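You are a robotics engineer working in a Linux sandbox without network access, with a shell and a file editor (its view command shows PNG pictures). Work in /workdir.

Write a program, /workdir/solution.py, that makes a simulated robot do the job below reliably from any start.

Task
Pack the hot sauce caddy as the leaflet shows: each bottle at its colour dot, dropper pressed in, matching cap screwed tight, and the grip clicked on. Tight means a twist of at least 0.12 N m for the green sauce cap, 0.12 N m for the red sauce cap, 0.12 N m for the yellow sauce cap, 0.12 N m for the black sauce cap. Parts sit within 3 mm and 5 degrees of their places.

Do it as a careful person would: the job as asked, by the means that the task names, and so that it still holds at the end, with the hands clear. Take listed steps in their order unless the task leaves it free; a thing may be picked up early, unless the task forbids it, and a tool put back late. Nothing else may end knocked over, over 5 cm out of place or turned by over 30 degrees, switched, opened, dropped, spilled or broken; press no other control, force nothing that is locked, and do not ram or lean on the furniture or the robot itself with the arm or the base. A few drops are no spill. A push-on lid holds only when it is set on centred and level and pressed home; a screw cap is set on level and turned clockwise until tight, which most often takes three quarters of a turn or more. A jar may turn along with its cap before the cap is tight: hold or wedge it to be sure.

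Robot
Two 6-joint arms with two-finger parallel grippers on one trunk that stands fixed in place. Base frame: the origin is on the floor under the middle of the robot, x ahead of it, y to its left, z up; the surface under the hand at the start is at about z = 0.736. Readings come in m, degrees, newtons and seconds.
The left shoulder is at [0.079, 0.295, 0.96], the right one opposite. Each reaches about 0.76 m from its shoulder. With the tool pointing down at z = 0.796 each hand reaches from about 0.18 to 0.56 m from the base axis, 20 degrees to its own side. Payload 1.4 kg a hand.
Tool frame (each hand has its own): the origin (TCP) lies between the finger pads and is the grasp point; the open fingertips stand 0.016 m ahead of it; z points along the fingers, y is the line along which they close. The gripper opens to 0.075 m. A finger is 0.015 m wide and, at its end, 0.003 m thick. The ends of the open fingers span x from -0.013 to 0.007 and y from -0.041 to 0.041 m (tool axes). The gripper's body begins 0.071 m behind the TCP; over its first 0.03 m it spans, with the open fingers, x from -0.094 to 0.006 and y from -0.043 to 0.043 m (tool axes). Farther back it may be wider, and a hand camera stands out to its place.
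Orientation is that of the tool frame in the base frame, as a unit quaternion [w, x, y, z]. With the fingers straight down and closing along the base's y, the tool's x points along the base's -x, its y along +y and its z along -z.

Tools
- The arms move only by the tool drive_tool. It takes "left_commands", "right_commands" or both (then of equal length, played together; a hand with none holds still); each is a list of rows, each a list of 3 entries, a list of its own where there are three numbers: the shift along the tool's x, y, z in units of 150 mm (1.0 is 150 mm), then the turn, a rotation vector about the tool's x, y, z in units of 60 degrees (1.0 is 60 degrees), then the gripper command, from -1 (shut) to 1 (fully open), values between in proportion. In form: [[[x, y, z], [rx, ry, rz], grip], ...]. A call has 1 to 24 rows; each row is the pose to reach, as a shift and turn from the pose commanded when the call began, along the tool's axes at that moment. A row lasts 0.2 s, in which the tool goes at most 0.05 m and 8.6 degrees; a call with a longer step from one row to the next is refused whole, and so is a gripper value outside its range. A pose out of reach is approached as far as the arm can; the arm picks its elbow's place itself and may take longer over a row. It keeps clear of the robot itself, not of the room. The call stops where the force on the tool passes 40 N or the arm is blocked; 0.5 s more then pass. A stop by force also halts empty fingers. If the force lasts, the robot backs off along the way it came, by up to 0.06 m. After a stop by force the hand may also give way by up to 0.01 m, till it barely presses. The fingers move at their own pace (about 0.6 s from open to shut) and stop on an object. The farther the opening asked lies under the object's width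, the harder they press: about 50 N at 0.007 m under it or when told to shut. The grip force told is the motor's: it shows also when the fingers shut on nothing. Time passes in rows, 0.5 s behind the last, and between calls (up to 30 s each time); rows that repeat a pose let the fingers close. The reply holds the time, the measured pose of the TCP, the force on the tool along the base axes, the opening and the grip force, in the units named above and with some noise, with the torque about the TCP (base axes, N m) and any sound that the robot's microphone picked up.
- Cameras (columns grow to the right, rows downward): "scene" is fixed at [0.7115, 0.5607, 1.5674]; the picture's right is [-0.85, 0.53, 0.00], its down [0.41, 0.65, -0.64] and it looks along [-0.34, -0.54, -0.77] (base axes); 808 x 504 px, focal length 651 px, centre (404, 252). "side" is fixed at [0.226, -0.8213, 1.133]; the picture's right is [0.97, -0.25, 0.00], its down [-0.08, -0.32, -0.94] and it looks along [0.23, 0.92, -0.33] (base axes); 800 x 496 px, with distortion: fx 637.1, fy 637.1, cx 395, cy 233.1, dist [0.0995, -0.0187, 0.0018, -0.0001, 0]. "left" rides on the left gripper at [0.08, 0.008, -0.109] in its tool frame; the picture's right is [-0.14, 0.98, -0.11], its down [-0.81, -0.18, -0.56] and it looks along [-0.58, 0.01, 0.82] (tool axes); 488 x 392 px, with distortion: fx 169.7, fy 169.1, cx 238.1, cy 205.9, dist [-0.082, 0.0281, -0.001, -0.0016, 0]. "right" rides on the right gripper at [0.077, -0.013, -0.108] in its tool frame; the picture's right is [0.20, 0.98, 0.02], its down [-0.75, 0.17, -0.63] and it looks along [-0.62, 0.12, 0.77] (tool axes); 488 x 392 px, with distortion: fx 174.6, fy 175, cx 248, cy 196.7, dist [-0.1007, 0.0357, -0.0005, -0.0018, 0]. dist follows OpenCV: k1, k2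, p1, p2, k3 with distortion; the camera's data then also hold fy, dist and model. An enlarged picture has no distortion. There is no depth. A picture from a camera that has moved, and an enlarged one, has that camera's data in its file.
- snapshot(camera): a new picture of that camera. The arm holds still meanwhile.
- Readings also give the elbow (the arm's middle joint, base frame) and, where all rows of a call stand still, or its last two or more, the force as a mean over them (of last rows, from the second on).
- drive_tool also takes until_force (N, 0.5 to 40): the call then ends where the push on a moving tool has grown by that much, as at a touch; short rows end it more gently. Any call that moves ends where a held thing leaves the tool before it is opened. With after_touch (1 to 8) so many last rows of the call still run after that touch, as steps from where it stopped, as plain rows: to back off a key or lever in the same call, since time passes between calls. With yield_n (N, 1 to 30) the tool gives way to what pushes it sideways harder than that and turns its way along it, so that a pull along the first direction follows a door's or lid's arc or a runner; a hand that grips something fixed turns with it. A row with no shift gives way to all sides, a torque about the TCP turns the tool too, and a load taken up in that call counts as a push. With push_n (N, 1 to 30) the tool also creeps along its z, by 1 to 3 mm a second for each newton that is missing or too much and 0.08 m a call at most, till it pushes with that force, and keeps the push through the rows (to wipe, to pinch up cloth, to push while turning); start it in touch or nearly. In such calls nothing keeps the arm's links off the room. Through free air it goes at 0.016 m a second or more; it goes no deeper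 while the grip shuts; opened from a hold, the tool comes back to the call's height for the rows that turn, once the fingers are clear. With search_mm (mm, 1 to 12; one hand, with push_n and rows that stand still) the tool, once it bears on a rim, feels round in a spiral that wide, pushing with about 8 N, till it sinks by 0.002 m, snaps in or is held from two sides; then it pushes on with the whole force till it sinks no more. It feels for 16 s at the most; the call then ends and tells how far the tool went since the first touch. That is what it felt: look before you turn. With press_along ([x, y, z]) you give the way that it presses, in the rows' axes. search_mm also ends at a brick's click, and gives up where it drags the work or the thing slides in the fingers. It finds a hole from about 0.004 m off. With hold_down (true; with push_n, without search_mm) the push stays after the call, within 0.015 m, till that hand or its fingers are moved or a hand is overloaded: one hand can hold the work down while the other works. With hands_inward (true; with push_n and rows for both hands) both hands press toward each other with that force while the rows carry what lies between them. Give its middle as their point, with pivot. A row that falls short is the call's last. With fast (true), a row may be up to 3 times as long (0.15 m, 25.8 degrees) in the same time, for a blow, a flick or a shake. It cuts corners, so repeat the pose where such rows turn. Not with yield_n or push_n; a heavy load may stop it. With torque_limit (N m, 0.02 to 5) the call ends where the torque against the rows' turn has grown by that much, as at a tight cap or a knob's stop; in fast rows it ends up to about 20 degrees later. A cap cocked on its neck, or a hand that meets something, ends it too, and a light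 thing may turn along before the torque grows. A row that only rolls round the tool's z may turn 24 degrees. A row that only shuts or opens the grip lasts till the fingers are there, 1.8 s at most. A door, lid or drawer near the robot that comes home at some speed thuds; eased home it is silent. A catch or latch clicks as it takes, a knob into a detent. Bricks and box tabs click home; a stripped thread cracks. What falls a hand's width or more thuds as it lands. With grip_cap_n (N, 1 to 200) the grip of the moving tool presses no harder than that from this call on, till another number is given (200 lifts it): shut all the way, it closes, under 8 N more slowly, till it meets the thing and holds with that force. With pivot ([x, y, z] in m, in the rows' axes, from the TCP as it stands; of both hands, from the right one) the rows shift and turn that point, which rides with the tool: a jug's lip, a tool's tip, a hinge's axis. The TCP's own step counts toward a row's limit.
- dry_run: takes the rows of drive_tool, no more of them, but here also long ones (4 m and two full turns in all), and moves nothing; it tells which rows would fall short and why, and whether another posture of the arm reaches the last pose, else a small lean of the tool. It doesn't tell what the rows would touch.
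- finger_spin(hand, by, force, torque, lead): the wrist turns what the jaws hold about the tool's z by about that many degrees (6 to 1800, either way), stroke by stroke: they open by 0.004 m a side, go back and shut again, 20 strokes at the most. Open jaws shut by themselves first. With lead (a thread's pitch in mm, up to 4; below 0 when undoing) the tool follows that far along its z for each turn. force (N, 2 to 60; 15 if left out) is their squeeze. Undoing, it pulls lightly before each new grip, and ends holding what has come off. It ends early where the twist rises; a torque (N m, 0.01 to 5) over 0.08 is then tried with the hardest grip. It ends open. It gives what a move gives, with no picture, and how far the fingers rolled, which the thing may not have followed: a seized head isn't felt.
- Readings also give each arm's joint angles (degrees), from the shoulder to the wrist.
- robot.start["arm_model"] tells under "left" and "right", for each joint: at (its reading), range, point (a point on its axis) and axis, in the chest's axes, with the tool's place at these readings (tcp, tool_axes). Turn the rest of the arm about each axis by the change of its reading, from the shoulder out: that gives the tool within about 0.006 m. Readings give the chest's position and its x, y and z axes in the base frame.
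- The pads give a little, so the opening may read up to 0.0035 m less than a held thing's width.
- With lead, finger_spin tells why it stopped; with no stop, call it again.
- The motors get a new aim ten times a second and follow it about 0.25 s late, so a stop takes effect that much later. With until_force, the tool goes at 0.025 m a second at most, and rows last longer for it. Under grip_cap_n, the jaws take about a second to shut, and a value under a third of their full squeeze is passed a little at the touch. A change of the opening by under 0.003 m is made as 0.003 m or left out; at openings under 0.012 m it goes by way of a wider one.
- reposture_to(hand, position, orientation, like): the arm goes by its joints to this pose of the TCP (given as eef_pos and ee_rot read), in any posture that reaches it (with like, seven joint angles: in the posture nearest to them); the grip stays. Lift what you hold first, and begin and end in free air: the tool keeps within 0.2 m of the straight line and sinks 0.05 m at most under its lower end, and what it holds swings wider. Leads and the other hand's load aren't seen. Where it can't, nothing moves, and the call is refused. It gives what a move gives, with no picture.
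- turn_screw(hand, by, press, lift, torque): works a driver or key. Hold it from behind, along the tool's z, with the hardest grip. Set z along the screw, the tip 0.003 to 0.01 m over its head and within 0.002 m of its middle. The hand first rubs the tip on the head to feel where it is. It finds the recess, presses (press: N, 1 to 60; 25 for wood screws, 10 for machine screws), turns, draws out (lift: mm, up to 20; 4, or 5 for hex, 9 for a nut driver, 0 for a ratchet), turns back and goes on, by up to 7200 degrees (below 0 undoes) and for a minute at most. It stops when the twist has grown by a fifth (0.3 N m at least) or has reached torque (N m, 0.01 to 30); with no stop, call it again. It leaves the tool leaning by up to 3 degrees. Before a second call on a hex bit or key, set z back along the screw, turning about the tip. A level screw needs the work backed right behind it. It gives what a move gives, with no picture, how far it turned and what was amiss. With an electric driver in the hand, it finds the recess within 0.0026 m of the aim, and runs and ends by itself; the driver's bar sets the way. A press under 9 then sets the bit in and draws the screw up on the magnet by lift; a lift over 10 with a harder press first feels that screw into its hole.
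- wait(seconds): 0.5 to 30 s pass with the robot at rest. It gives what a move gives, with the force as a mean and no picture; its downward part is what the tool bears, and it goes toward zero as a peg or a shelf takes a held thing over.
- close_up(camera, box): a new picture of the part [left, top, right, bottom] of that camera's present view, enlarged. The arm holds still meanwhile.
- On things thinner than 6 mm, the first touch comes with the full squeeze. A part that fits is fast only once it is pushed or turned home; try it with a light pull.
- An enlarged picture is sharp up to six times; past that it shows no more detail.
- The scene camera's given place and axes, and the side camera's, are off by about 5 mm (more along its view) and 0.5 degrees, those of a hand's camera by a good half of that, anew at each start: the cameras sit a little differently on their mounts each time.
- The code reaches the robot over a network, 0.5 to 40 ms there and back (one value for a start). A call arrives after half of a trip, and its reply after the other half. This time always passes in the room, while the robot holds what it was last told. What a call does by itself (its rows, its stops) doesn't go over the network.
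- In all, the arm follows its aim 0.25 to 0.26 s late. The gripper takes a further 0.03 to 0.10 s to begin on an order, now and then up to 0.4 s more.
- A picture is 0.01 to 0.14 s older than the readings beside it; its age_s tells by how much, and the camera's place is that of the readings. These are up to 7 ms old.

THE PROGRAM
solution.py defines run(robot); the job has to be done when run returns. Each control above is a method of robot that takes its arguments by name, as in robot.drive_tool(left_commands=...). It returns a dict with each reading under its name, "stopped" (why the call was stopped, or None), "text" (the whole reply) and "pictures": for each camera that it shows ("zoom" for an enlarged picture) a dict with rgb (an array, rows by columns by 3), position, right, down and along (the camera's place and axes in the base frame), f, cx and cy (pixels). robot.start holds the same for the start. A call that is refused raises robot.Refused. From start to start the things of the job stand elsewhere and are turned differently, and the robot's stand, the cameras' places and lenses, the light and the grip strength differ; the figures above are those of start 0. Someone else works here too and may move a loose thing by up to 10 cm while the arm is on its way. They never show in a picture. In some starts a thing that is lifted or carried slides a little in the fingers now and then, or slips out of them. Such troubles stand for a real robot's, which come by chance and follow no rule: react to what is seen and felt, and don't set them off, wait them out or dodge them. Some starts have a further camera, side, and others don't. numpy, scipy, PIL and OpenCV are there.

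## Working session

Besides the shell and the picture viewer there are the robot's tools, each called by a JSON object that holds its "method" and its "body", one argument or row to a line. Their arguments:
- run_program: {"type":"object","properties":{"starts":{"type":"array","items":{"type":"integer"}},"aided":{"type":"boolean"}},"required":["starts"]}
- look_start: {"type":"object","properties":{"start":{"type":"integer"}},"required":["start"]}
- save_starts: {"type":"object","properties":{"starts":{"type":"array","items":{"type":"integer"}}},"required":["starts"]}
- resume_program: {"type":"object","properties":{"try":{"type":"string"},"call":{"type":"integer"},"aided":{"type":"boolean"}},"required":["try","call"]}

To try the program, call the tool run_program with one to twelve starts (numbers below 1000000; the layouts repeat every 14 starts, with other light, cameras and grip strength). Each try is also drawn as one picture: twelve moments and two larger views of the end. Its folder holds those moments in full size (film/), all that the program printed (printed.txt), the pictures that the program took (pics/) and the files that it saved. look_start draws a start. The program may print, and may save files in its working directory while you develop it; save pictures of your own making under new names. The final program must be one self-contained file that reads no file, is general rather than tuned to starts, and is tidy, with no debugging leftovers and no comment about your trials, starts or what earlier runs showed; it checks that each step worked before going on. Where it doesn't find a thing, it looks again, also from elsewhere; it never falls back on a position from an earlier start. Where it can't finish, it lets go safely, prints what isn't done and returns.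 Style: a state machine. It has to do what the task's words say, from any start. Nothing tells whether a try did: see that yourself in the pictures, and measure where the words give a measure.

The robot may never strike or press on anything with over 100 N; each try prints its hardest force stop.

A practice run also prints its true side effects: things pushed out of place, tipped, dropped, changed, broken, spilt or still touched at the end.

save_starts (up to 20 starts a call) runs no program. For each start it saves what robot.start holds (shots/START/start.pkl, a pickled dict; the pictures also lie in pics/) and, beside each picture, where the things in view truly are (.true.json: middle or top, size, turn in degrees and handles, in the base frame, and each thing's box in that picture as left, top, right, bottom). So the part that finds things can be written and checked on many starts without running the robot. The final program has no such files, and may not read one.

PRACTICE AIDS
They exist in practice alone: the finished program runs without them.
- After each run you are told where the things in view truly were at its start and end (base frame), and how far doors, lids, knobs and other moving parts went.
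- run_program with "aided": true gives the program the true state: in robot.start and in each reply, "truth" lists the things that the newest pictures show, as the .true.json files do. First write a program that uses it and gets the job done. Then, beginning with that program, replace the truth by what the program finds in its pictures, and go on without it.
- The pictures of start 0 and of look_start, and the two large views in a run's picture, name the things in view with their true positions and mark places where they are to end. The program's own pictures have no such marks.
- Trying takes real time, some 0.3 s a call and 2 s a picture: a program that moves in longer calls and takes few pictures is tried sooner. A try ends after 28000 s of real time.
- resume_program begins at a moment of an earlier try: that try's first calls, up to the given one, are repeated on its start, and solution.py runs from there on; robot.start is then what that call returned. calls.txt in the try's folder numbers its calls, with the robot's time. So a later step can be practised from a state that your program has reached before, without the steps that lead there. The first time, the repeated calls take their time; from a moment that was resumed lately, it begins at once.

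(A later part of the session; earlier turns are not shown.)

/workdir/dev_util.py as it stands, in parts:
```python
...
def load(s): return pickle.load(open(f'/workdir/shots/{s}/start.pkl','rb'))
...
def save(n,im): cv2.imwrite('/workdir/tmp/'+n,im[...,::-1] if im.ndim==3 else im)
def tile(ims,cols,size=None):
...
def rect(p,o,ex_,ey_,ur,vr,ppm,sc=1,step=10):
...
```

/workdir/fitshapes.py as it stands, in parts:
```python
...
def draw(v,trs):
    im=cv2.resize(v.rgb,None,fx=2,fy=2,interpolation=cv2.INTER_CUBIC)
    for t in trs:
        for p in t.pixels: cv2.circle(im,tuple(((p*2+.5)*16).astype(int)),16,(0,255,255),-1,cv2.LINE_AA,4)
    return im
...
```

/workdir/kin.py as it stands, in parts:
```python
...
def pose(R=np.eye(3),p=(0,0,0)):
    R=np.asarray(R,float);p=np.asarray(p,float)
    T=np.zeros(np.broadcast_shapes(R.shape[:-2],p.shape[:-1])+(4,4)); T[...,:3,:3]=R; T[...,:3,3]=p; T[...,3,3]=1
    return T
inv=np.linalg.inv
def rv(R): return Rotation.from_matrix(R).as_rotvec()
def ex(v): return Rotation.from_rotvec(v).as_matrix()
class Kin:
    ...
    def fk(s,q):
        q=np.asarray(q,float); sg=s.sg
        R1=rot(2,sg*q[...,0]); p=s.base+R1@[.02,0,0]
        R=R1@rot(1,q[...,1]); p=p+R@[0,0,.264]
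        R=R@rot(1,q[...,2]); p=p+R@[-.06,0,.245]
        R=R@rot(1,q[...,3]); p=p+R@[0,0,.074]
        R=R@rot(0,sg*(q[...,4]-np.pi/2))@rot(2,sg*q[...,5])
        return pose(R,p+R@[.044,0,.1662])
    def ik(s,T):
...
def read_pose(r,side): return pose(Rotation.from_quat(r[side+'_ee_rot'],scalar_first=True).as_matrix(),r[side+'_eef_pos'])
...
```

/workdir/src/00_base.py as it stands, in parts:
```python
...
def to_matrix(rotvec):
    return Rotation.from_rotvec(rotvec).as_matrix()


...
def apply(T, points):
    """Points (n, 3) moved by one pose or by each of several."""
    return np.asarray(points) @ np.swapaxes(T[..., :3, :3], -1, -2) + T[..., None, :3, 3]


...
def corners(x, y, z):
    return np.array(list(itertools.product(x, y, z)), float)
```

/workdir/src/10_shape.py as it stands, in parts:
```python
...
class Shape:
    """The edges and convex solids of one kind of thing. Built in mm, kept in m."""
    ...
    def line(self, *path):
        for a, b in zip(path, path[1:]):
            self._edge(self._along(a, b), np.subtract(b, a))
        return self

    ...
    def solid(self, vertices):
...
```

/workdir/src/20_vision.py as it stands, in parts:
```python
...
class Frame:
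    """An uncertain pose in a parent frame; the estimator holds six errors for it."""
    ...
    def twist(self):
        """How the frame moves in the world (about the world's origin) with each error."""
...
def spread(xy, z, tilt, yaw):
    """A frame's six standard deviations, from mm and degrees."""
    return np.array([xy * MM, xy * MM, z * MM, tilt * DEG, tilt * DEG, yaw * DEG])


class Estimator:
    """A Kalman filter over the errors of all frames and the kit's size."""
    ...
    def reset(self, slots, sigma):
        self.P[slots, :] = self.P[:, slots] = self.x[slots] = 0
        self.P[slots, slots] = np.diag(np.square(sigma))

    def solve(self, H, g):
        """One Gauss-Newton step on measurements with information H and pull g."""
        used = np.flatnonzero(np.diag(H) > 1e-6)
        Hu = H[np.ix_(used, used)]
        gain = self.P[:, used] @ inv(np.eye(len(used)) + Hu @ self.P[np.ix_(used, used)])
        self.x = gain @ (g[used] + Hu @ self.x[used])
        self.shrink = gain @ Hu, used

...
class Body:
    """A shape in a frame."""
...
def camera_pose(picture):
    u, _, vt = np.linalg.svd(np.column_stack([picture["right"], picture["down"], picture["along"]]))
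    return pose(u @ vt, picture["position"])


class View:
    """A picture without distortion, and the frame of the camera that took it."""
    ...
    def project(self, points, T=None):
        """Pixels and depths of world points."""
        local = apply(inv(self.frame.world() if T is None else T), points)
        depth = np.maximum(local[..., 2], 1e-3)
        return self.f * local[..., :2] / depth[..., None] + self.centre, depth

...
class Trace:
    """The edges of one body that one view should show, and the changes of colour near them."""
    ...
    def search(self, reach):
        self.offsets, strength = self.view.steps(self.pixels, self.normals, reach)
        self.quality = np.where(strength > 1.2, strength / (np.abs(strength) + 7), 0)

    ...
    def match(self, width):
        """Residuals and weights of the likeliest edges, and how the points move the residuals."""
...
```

```bash
cd /workdir; cat > armerr2.py <<'E'
import pickle
from kin import *
from scipy.optimize import least_squares
np.set_printoptions(precision=2,suppress=True,linewidth=200,floatmode='fixed',sign=' ')
def lever(k,q):
    # gravity levers (m) of the hand about each joint
    z=lambda q:(k.fk(q)@[-.04,0,-.14,1])[...,2]
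    return -(z(q+1e-6*np.eye(6))-z(q))/1e-6
for s in(3,11,12):
  F=pickle.load(open(f'runs/010_start{s}/fit.pkl','rb'))
  for side in('left','right'):
    G=[g for g in F['G'].values() if g['side']==side and g['q']>.6 and g['sd'][:3].max()<.0004]; k=Kin(side)
    Q=np.array([k.ik(g['read']@g['off']) for g in G]); E=np.array([k.ik(g['cmd']) for g in G])-Q; L=np.array([lever(k,q) for q in Q]); C=np.array([g['T'] for g in G]); off=inv(G[0]['off'])
    sg=np.r_[[3]*3,[.3]*3,.5,.5,.5,3,3,3,10,10,10,[3]*5,[.2]*6,[.2]*2]
    def tool(x):
        q=Q+(x[6:12]+L*np.r_[0,x[15:20]]+np.tanh(E/D/.1)*x[20:26]+np.tanh(L/.003)*np.r_[0,0,0,x[26:28],0])*D
        return pose(p=x[12:15]*1e-3)@k.fk(q)
    def res(x):
        T=tool(x)@pose(p=x[:3]*1e-3)@off@pose(ex(x[3:6]*D))
        return np.c_[(C-T)[:,:3,3]*1e3,rv(C[:,:3,:3]@T[:,:3,:3].transpose(0,2,1))/D]
    x=least_squares(lambda x:np.r_[(res(x)/([.3]*3+[.06]*3)).ravel(),x/sg],np.zeros(28)).x
    print(s,side[0],len(G),'res',res(x).std(0),'mt',x[:3],'mr',x[3:6],'q',x[6:12],'wt',x[12:15],'\n    sag',x[15:20],'back',x[20:26],x[26:])
E
python3 armerr2.py
```

```text
3 l 32 res [ 0.31  0.30  0.41  0.21  0.07  0.08] mt [-1.20  3.49  4.17] mr [-0.02 -0.03 -0.12] q [ 0.69 -0.22  0.15  1.60  2.80  0.38] wt [ 5.92 -3.07 -1.15] 
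    sag [ 0.76 -0.17  3.96 -0.14 -0.50] back [-0.15 -0.04 -0.01 -0.04 -0.06 -0.03] [ 0.00 -0.01]
3 r 28 res [ 0.30  0.34  0.31  0.11  0.06  0.06] mt [-0.58  2.43  0.88] mr [-0.01  0.12  0.07] q [ 0.00 -0.57 -0.13 -2.28  0.38  2.25] wt [-9.67 -0.83  1.28] 
    sag [ 1.04  1.00  2.97  1.05  2.92] back [-0.14 -0.06 -0.04 -0.04 -0.04 -0.05] [-0.01  0.13]
11 l 34 res [ 0.45  0.26  0.59  0.17  0.09  0.07] mt [ 1.51 -0.39  1.31] mr [ 0.09 -0.03  0.01] q [-0.40 -0.24  0.33 -1.87 -1.07 -0.62] wt [-5.63 -0.37  3.28] 
    sag [ 0.60  1.68  2.53  0.60 -0.37] back [-0.16 -0.02 -0.02 -0.02 -0.07 -0.06] [-0.01  0.08]
11 r 27 res [ 0.27  0.39  0.46  0.21  0.11  0.07] mt [ 0.81 -0.48 -1.07] mr [ 0.01  0.30  0.27] q [-0.18 -0.74  0.27  1.48 -0.34  1.06] wt [ 7.43 -1.48 -1.65] 
    sag [ 1.45  1.16  2.81 -3.15 -0.21] back [-0.11 -0.08  0.00 -0.02 -0.09 -0.06] [ 0.01  0.10]
12 l 33 res [ 0.63  0.37  0.44  0.24  0.11  0.08] mt [-2.25  2.07  3.15] mr [ 0.07 -0.06 -0.10] q [ 0.02 -0.37  0.82 -3.92  0.76  0.03] wt [-15.75  -1.20   2.85] 
    sag [ 0.98 -1.47  3.97  2.31 -0.19] back [-0.14 -0.00  0.00 -0.03 -0.07 -0.05] [-0.02 -0.01]
12 r 34 res [ 0.37  0.37  0.37  0.16  0.07  0.09] mt [ 1.64 -2.63  0.68] mr [ 0.46  0.05  0.10] q [-0.03 -0.71  0.05 -1.13  0.28  0.40] wt [-5.86  0.14 -0.92] 
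    sag [ 1.17 -0.08  3.41  0.46  2.85] back [-0.11 -0.05 -0.03 -0.03 -0.11 -0.07] [ 0.00  0.07]
```

```bash
cd /workdir; cat > fitfinger.py <<'E'
from fitshapes import *
np.set_printoptions(precision=2,suppress=True,linewidth=200)
MT={(3,'left'):[-1.2,3.49,4.17,-.02,-.03,-.12],(3,'right'):[-.58,2.43,.88,0,.12,.07],(11,'left'):[1.51,-.39,1.31,.09,-.03,0],(11,'right'):[.81,-.48,-1.07,0,.3,.27],(12,'left'):[-2.25,2.07,3.15,.07,-.06,-.1],(12,'right'):[1.64,-2.63,.68,.46,.05,.1]}
V=np.array([(6.5,0,15),(6.5,0,-12),(6.5,1.5,-45), (6.5,2.5,15),(6.5,7,-9),(6.5,22,-42), (-5,0,16),(-30,0,-10),(6.5,0,16)],float)
if os.path.exists('finger.json'): V=np.array(json.load(open('finger.json')))
def fing(V,u):
    s=Shape(2,False); W=V*[1,u,1]; s.line(*W[:3]).line(*W[3:6]).line(W[8],W[6],W[7])
    s.solid(np.vstack([corners((6,-4),(.3,2),(15,)),corners((6,-29),(.3,6),(-10,))])*[1,u,1]).solid(np.vstack([corners((6,-29),(.3,6),(-10,)),corners((6,-60),(2,20),(-42,))])*[1,u,1])
    return s
e=Estimator(); items=[]; S={u:fing(V,u) for u in(-1,1)}; mounts={}
SP={u:[fing(V+1e-4*d.reshape(V.shape),u) for d in np.eye(V.size)] for u in(-1,1)}
for s in(3,11,12):
    st,log=pickle.load(open(f'runs/010_start{s}/log.pkl','rb'))
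    for side in('left','right'):
        m=np.array(MT[s,side]); cam=mounts[s,side]=Frame(e,None,pose(p=m[:3]*MM)@inv(kin.read_pose(st,side))@camera_pose(st['pictures'][side])@pose(to_matrix(m[3:]*DEG)),spread(.6,.6,.15,.15))
        for tag,p,sd,r,cmd in log:
            if tag=='own' and sd==side: items.append((View(p,cam),r[side+'_finger_gap']))
tool=Frame(e)
class Dim:
    def absorb(s): pass
sl=e.add(Dim(),V.size); e.reset(sl,np.tile([.7,1,1.5],len(V)))
ts=[]
for v,gap in items:
    B=[Body(S[u],tool,pose(p=[0,u*gap/2,0])) for u in(-1,1)]
    for u,b in zip((-1,1),B):
        t=Trace(v,b,B if gap<.01 else ()); t.search(12); t.p0=t.points.copy(); t.dP=np.array([(s.points[t.ids]-t.p0)/1e-4 for s in SP[u]]); ts.append(t)
for w in(6,5,4,3,2,2,1.5,1.5,1):
    N=len(e.x); H=np.zeros((N,N)); gg=np.zeros(N)
    for t in ts:
        t.points=t.p0+np.einsum('k,kij->ij',e.x[sl],t.dP); r,wt,pull,X=t.match(w)
        J=-np.c_[pull,np.cross(X,pull)]@t.view.frame.twist(); J[:,sl]=np.einsum('kij,ij->ik',t.dP,pull); H+=J.T*wt@J; gg+=J.T@(wt*r)
    e.solve(H,gg)
V=V+e.x[sl].reshape(V.shape); print(V.tolist().__len__(),V); json.dump(V.tolist(),open('finger.json','w'))
for k,m in mounts.items(): print(k,e.x[m.slots]/spread(1,1,1,1))
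for t in ts: t.pixels=t.view.project(apply(t.body.sized,t.points))[0]
save('a.png',cv2.resize(tile([draw(items[i][0],ts[2*i:2*i+2]) for i in(1,11,18,29,37,47)],3),None,fx=.55,fy=.55,interpolation=cv2.INTER_AREA))
E
python3 fitfinger.py >/dev/null; python3 fitfinger.py
```

```text
9 [[  5.54  -0.41  16.47]
 [  6.46   0.14  -8.96]
 [  8.65   1.25 -44.9 ]
 [  7.11   1.99  11.21]
 [  7.64   6.35 -14.85]
 [  9.49  18.89 -47.68]
 [ -6.05  -0.22  14.15]
 [-29.11   0.4  -12.34]
 [  6.46   0.29  15.95]]
(3, 'left') [-0.11 -0.97  0.25 -0.5   0.06 -0.04]
(3, 'right') [-0.4   0.68 -0.18  0.35 -0.16 -0.02]
(11, 'left') [-0.57 -0.18  0.57 -0.2   0.1   0.11]
(11, 'right') [-0.21  0.56  0.24  0.27 -0.01  0.11]
(12, 'left') [-0.37 -0.77  0.16 -0.16  0.01  0.02]
(12, 'right') [-0.49  1.26 -0.37  0.58 -0.07  0.25]
```

View /workdir/tmp/a.png

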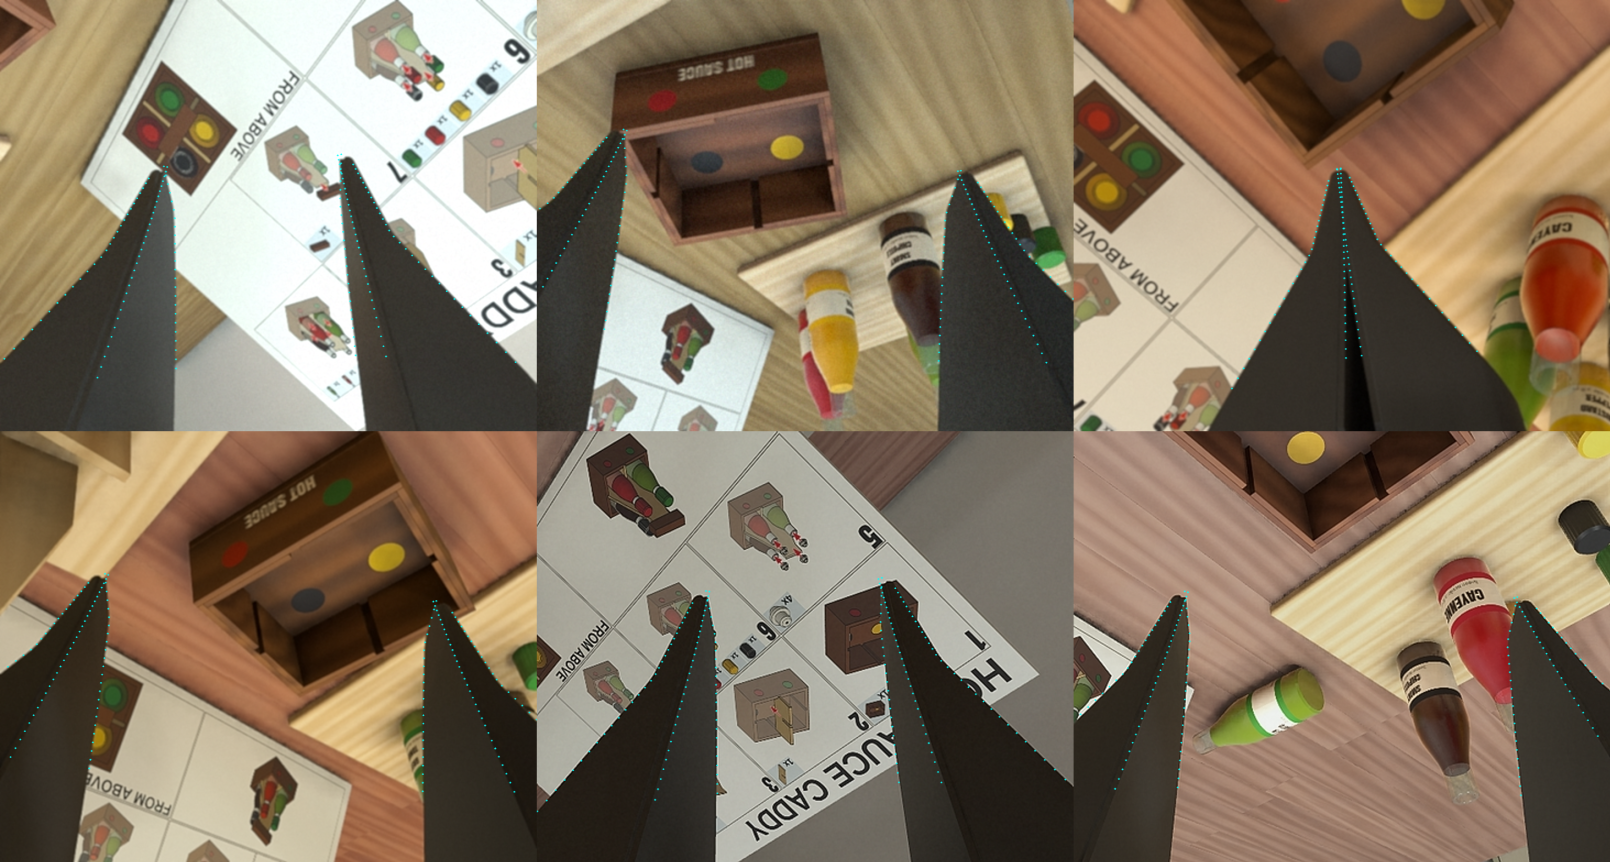

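```bash
cd /workdir
cat > tmp/b.py <<'E'
import sys; sys.path.insert(0,'/workdir')
from dev_util import *
ims=[]
for s,c,yaw in((11,(.485,-.16),10),(3,(.50,-.17),-8)):
    st,log=pickle.load(open(f'runs/010_start{s}/log.pkl','rb')); F=pickle.load(open(f'runs/010_start{s}/fit.pkl','rb'))
    p=dict([l[1] for l in log if l[0]=='scene'][0]); T=F['G']['scene']['T']; p.update(position=T[:3,3],right=T[:3,0],down=T[:3,1],along=T[:3,2]); z=[T[2,3] for k,T in F['B'] if k=='tall'][0]
    a=np.radians(yaw); ims.append(rect(p,[*c,z],np.array([np.cos(a),np.sin(a),0]),[-np.sin(a),np.cos(a),0],(-180,180),(-140,140),2.2,1,20)); print(T[:3,3]-[*c,z])
st,log=pickle.load(open('runs/009_start0/log.pkl','rb'))
import kin
for s,cam,side in((0,'side','right'),(6,'side','left')):
    d=load(s); T=kin.read_pose(d,side); ims.append(rect(d['pictures'][cam],T[:3,3],T[:3,0],-T[:3,2],(-160,200),(-30,300),2,1,20))
save('a.png',tile(ims,2))
E
python3 tmp/b.py
```

```text
[ 0.25537523 -0.31754361  0.79151071]
[ 0.13385868 -0.49200302  0.74785905]
```

View /workdir/tmp/a.png

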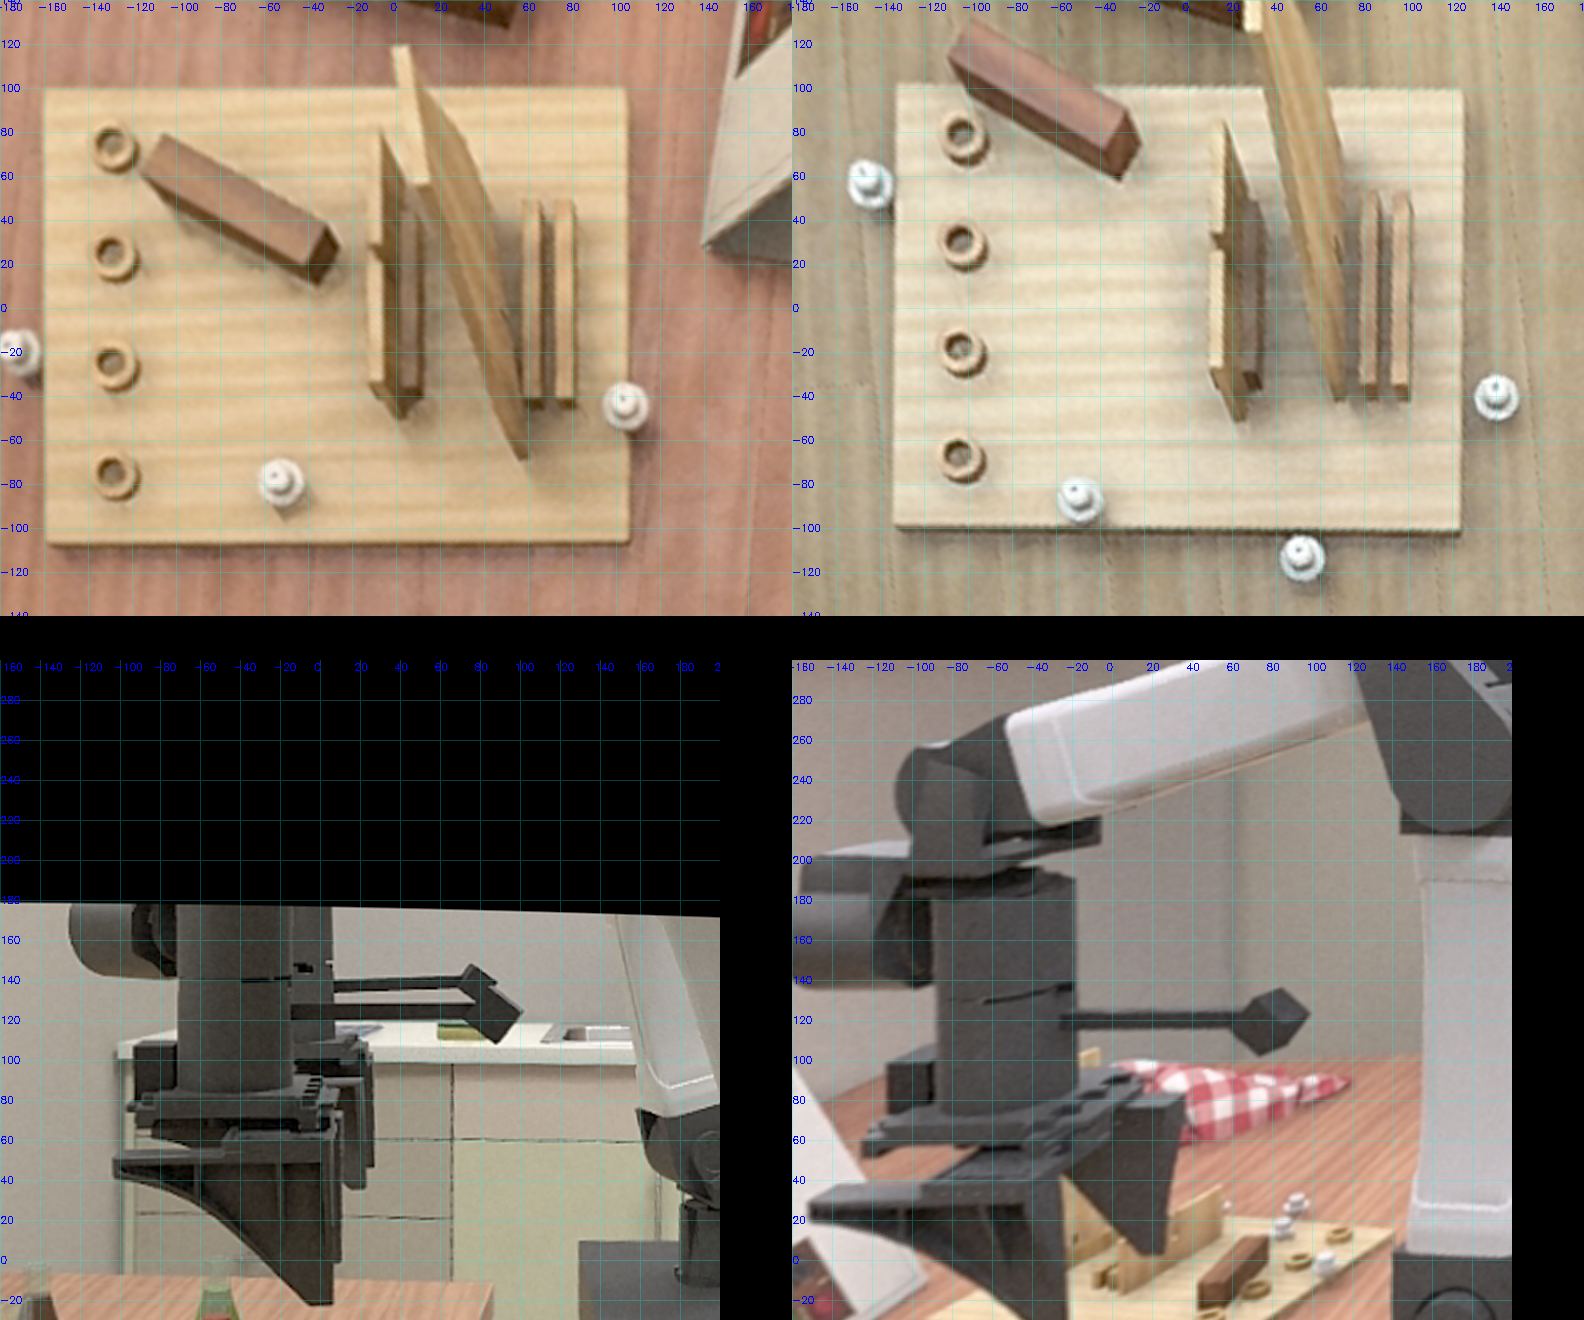

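```bash
cd /workdir && ls && wc -l src/* *.py && cat src/00_base.py src/10_shape.py
```

```text
__pycache__
armerr.py
armerr2.py
dev_util.py
dims.json
finger.json
fitfinger.py
fitshapes.py
kin.py
mont.py
ov.py
pics
runs
shots
solution.py
src
start0
tmp
   98 src/00_base.py
   94 src/10_shape.py
  250 src/20_vision.py
   34 armerr.py
   22 armerr2.py
   42 dev_util.py
   36 fitfinger.py
  138 fitshapes.py
   73 kin.py
    9 mont.py
   15 ov.py
   32 solution.py
  843 total
"""Packs the hot sauce caddy: dividers, bottles, droppers, caps and the grip."""
import itertools
import os

os.environ.setdefault("OPENBLAS_NUM_THREADS", "1")

import cv2
import numpy as np
from scipy.spatial import ConvexHull
from scipy.spatial.transform import Rotation

cv2.setNumThreads(1)

MM = 1e-3
DEG = np.pi / 180
UP = np.array([0.0, 0.0, 1.0])
inv = np.linalg.inv


# ---------------------------------------------------------------- geometry

def norm(v):
    return np.linalg.norm(v, axis=-1)


def unit(v):
    v = np.asarray(v, float)
    return v / np.maximum(norm(v), 1e-12)[..., None]


def wrap(angle):
    return (angle + np.pi) % (2 * np.pi) - np.pi


def heading(v):
    return np.arctan2(v[..., 1], v[..., 0])


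def rot(axis, angle):
    """Rotation matrices about the x (0), y (1) or z (2) axis."""
    angle = np.asarray(angle, float)
    R = np.zeros(angle.shape + (3, 3))
    i, j = (axis + 1) % 3, (axis + 2) % 3
    R[..., axis, axis] = 1
    R[..., i, i] = R[..., j, j] = np.cos(angle)
    R[..., j, i] = np.sin(angle)
    R[..., i, j] = -np.sin(angle)
    return R


def to_matrix(rotvec):
    return Rotation.from_rotvec(rotvec).as_matrix()


def to_rotvec(R):
    return Rotation.from_matrix(R).as_rotvec()


def swing(a, b):
    """The smallest rotation that takes direction a to direction b."""
    axis = np.cross(a, b)
    angle = np.arctan2(norm(axis), np.dot(a, b))
    if norm(axis) < 1e-9:
        axis = np.cross(a, [0.6, 0.8, 0.0])
    return to_matrix(unit(axis) * angle)


def pose(R=np.eye(3), p=(0, 0, 0)):
    R, p = np.asarray(R, float), np.asarray(p, float)
    T = np.zeros(np.broadcast_shapes(R.shape[:-2], p.shape[:-1]) + (4, 4))
    T[..., :3, :3], T[..., :3, 3], T[..., 3, 3] = R, p, 1
    return T


def shifted(T, by):
    return pose(T[..., :3, :3], T[..., :3, 3] + by)


def apply(T, points):
    """Points (n, 3) moved by one pose or by each of several."""
    return np.asarray(points) @ np.swapaxes(T[..., :3, :3], -1, -2) + T[..., None, :3, 3]


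def tilt_of(T):
    return np.arccos(np.clip(T[..., 2, 2], -1, 1))


def cross_matrix(v):
    return np.array([[0, -v[2], v[1]], [v[2], 0, -v[0]], [-v[1], v[0], 0]])


def circle(count):
    a = np.arange(count) * 2 * np.pi / count
    return np.stack([np.cos(a), np.sin(a), 0 * a], -1)


def corners(x, y, z):
    return np.array(list(itertools.product(x, y, z)), float)


# ---------------------------------------------------------------- shapes

class Shape:
    """The edges and convex solids of one kind of thing. Built in mm, kept in m."""

    def __init__(self, step, scaled=True):
        self.step, self.scaled = step, scaled
        self.points, self.tangents = np.zeros((0, 3)), np.zeros((0, 3))
        self.flanks = np.zeros((0, 3))
        self.vertices, self.planes, self.starts = np.zeros((0, 3)), np.zeros((0, 4)), []

    def _edge(self, points, tangents):
        self.points = np.vstack([self.points, points * MM])
        self.tangents = np.vstack([self.tangents, np.broadcast_to(unit(tangents), points.shape)])

    def _along(self, a, b):
        a, b = np.array(a, float), np.array(b, float)
        count = max(1, int(norm(b - a) / self.step + 0.63))
        return a + (b - a) * (np.arange(count)[:, None] + 0.5) / count

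    def line(self, *path):
        for a, b in zip(path, path[1:]):
            self._edge(self._along(a, b), np.subtract(b, a))
        return self

    def ring(self, radius, centre, R=np.eye(3)):
        spokes = circle(max(8, int(2 * np.pi * radius / self.step)))
        self._edge(centre + radius * spokes @ R.T, np.cross(UP, spokes) @ R.T)
        return self

    def solid(self, vertices):
        hull = ConvexHull(np.array(vertices, float) * MM)
        self.starts.append(len(self.planes))
        self.planes = np.vstack([self.planes, np.unique(hull.equations.round(7), axis=0)])
        self.vertices = np.vstack([self.vertices, hull.points[hull.vertices]])
        self.centre = (self.vertices.min(0) + self.vertices.max(0)) / 2
        self.radius = norm(self.vertices - self.centre).max()
        return self

    def plate(self, outline, thickness):
        """Edges of an outline in the x-z plane that is extruded along y."""
        for y in (-thickness / 2, thickness / 2):
            self.line(*[(x, y, z) for x, z in outline + outline[:1]])
        for x, z in outline:
            self.line((x, -thickness / 2, z), (x, thickness / 2, z))
        return self

    def block(self, length, width, height):
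        x = length / 2
        self.plate([(-x, 0), (x, 0), (x, height), (-x, height)], width)
        return self.solid(corners((-x, x), (-width / 2, width / 2), (0, height)))

    def lathe(self, profile, outlined=True):
        """A convex body turned about z from (radius, height) pairs."""
        for a, b in zip(profile, profile[1:] if outlined else ()):
            samples = self._along(a, b) * MM
            slope = np.full(len(samples), (b[0] - a[0]) / (b[1] - a[1]))
            self.flanks = np.vstack([self.flanks, np.column_stack([samples, slope])])
        return self.solid(np.vstack([r * circle(16) + z * UP for r, z in profile]))

    def rings(self, *rings):
        for r, z in rings:
            self.ring(r, z * UP)
        return self

    def edges(self, eye):
        """Points and tangents on the creases and on the outline that is seen from eye."""
        if not len(self.flanks):
            return self.points, self.tangents
        r, z, slope = np.tile(self.flanks, (2, 1)).T
        cosine = (r + slope * (eye[2] - z)) / max(np.hypot(eye[0], eye[1]), 1e-6)
        angle = heading(eye) + np.arccos(np.clip(cosine, -1, 1)) * np.repeat([-1, 1], len(self.flanks))
        r = np.where(np.abs(cosine) < 0.97, r, 0)
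        spokes = np.stack([np.cos(angle), np.sin(angle), 0 * angle], -1)
        return (np.vstack([self.points, spokes * r[:, None] + z[:, None] * UP]),
                np.vstack([self.tangents, unit(spokes * slope[:, None] + UP)]))

    def hides(self, points, eye, grow):
        """Whether a solid, grown by a margin, lies between each point and the eye."""
        a = points @ self.planes[:, :3].T + self.planes[:, 3] - grow
        b = self.planes[:, :3] @ eye + self.planes[:, 3] - grow
        fall = a - b
        fall[np.abs(fall) < 1e-12] = 1e-12
        t = a / fall
        enter = np.maximum.reduceat(np.where(fall > 0, t, 0), self.starts, axis=1)
        leave = np.minimum.reduceat(np.where(fall < 0, t, 1), self.starts, axis=1)
        return (np.maximum(enter, 0) < np.minimum(leave, 1)).any(1)

    def distance(self, points):
        """A lower bound of each point's distance from the solids, negative inside."""
        a = points @ self.planes[:, :3].T + self.planes[:, 3]
        return np.maximum.reduceat(a, self.starts, axis=1).min(1)
```

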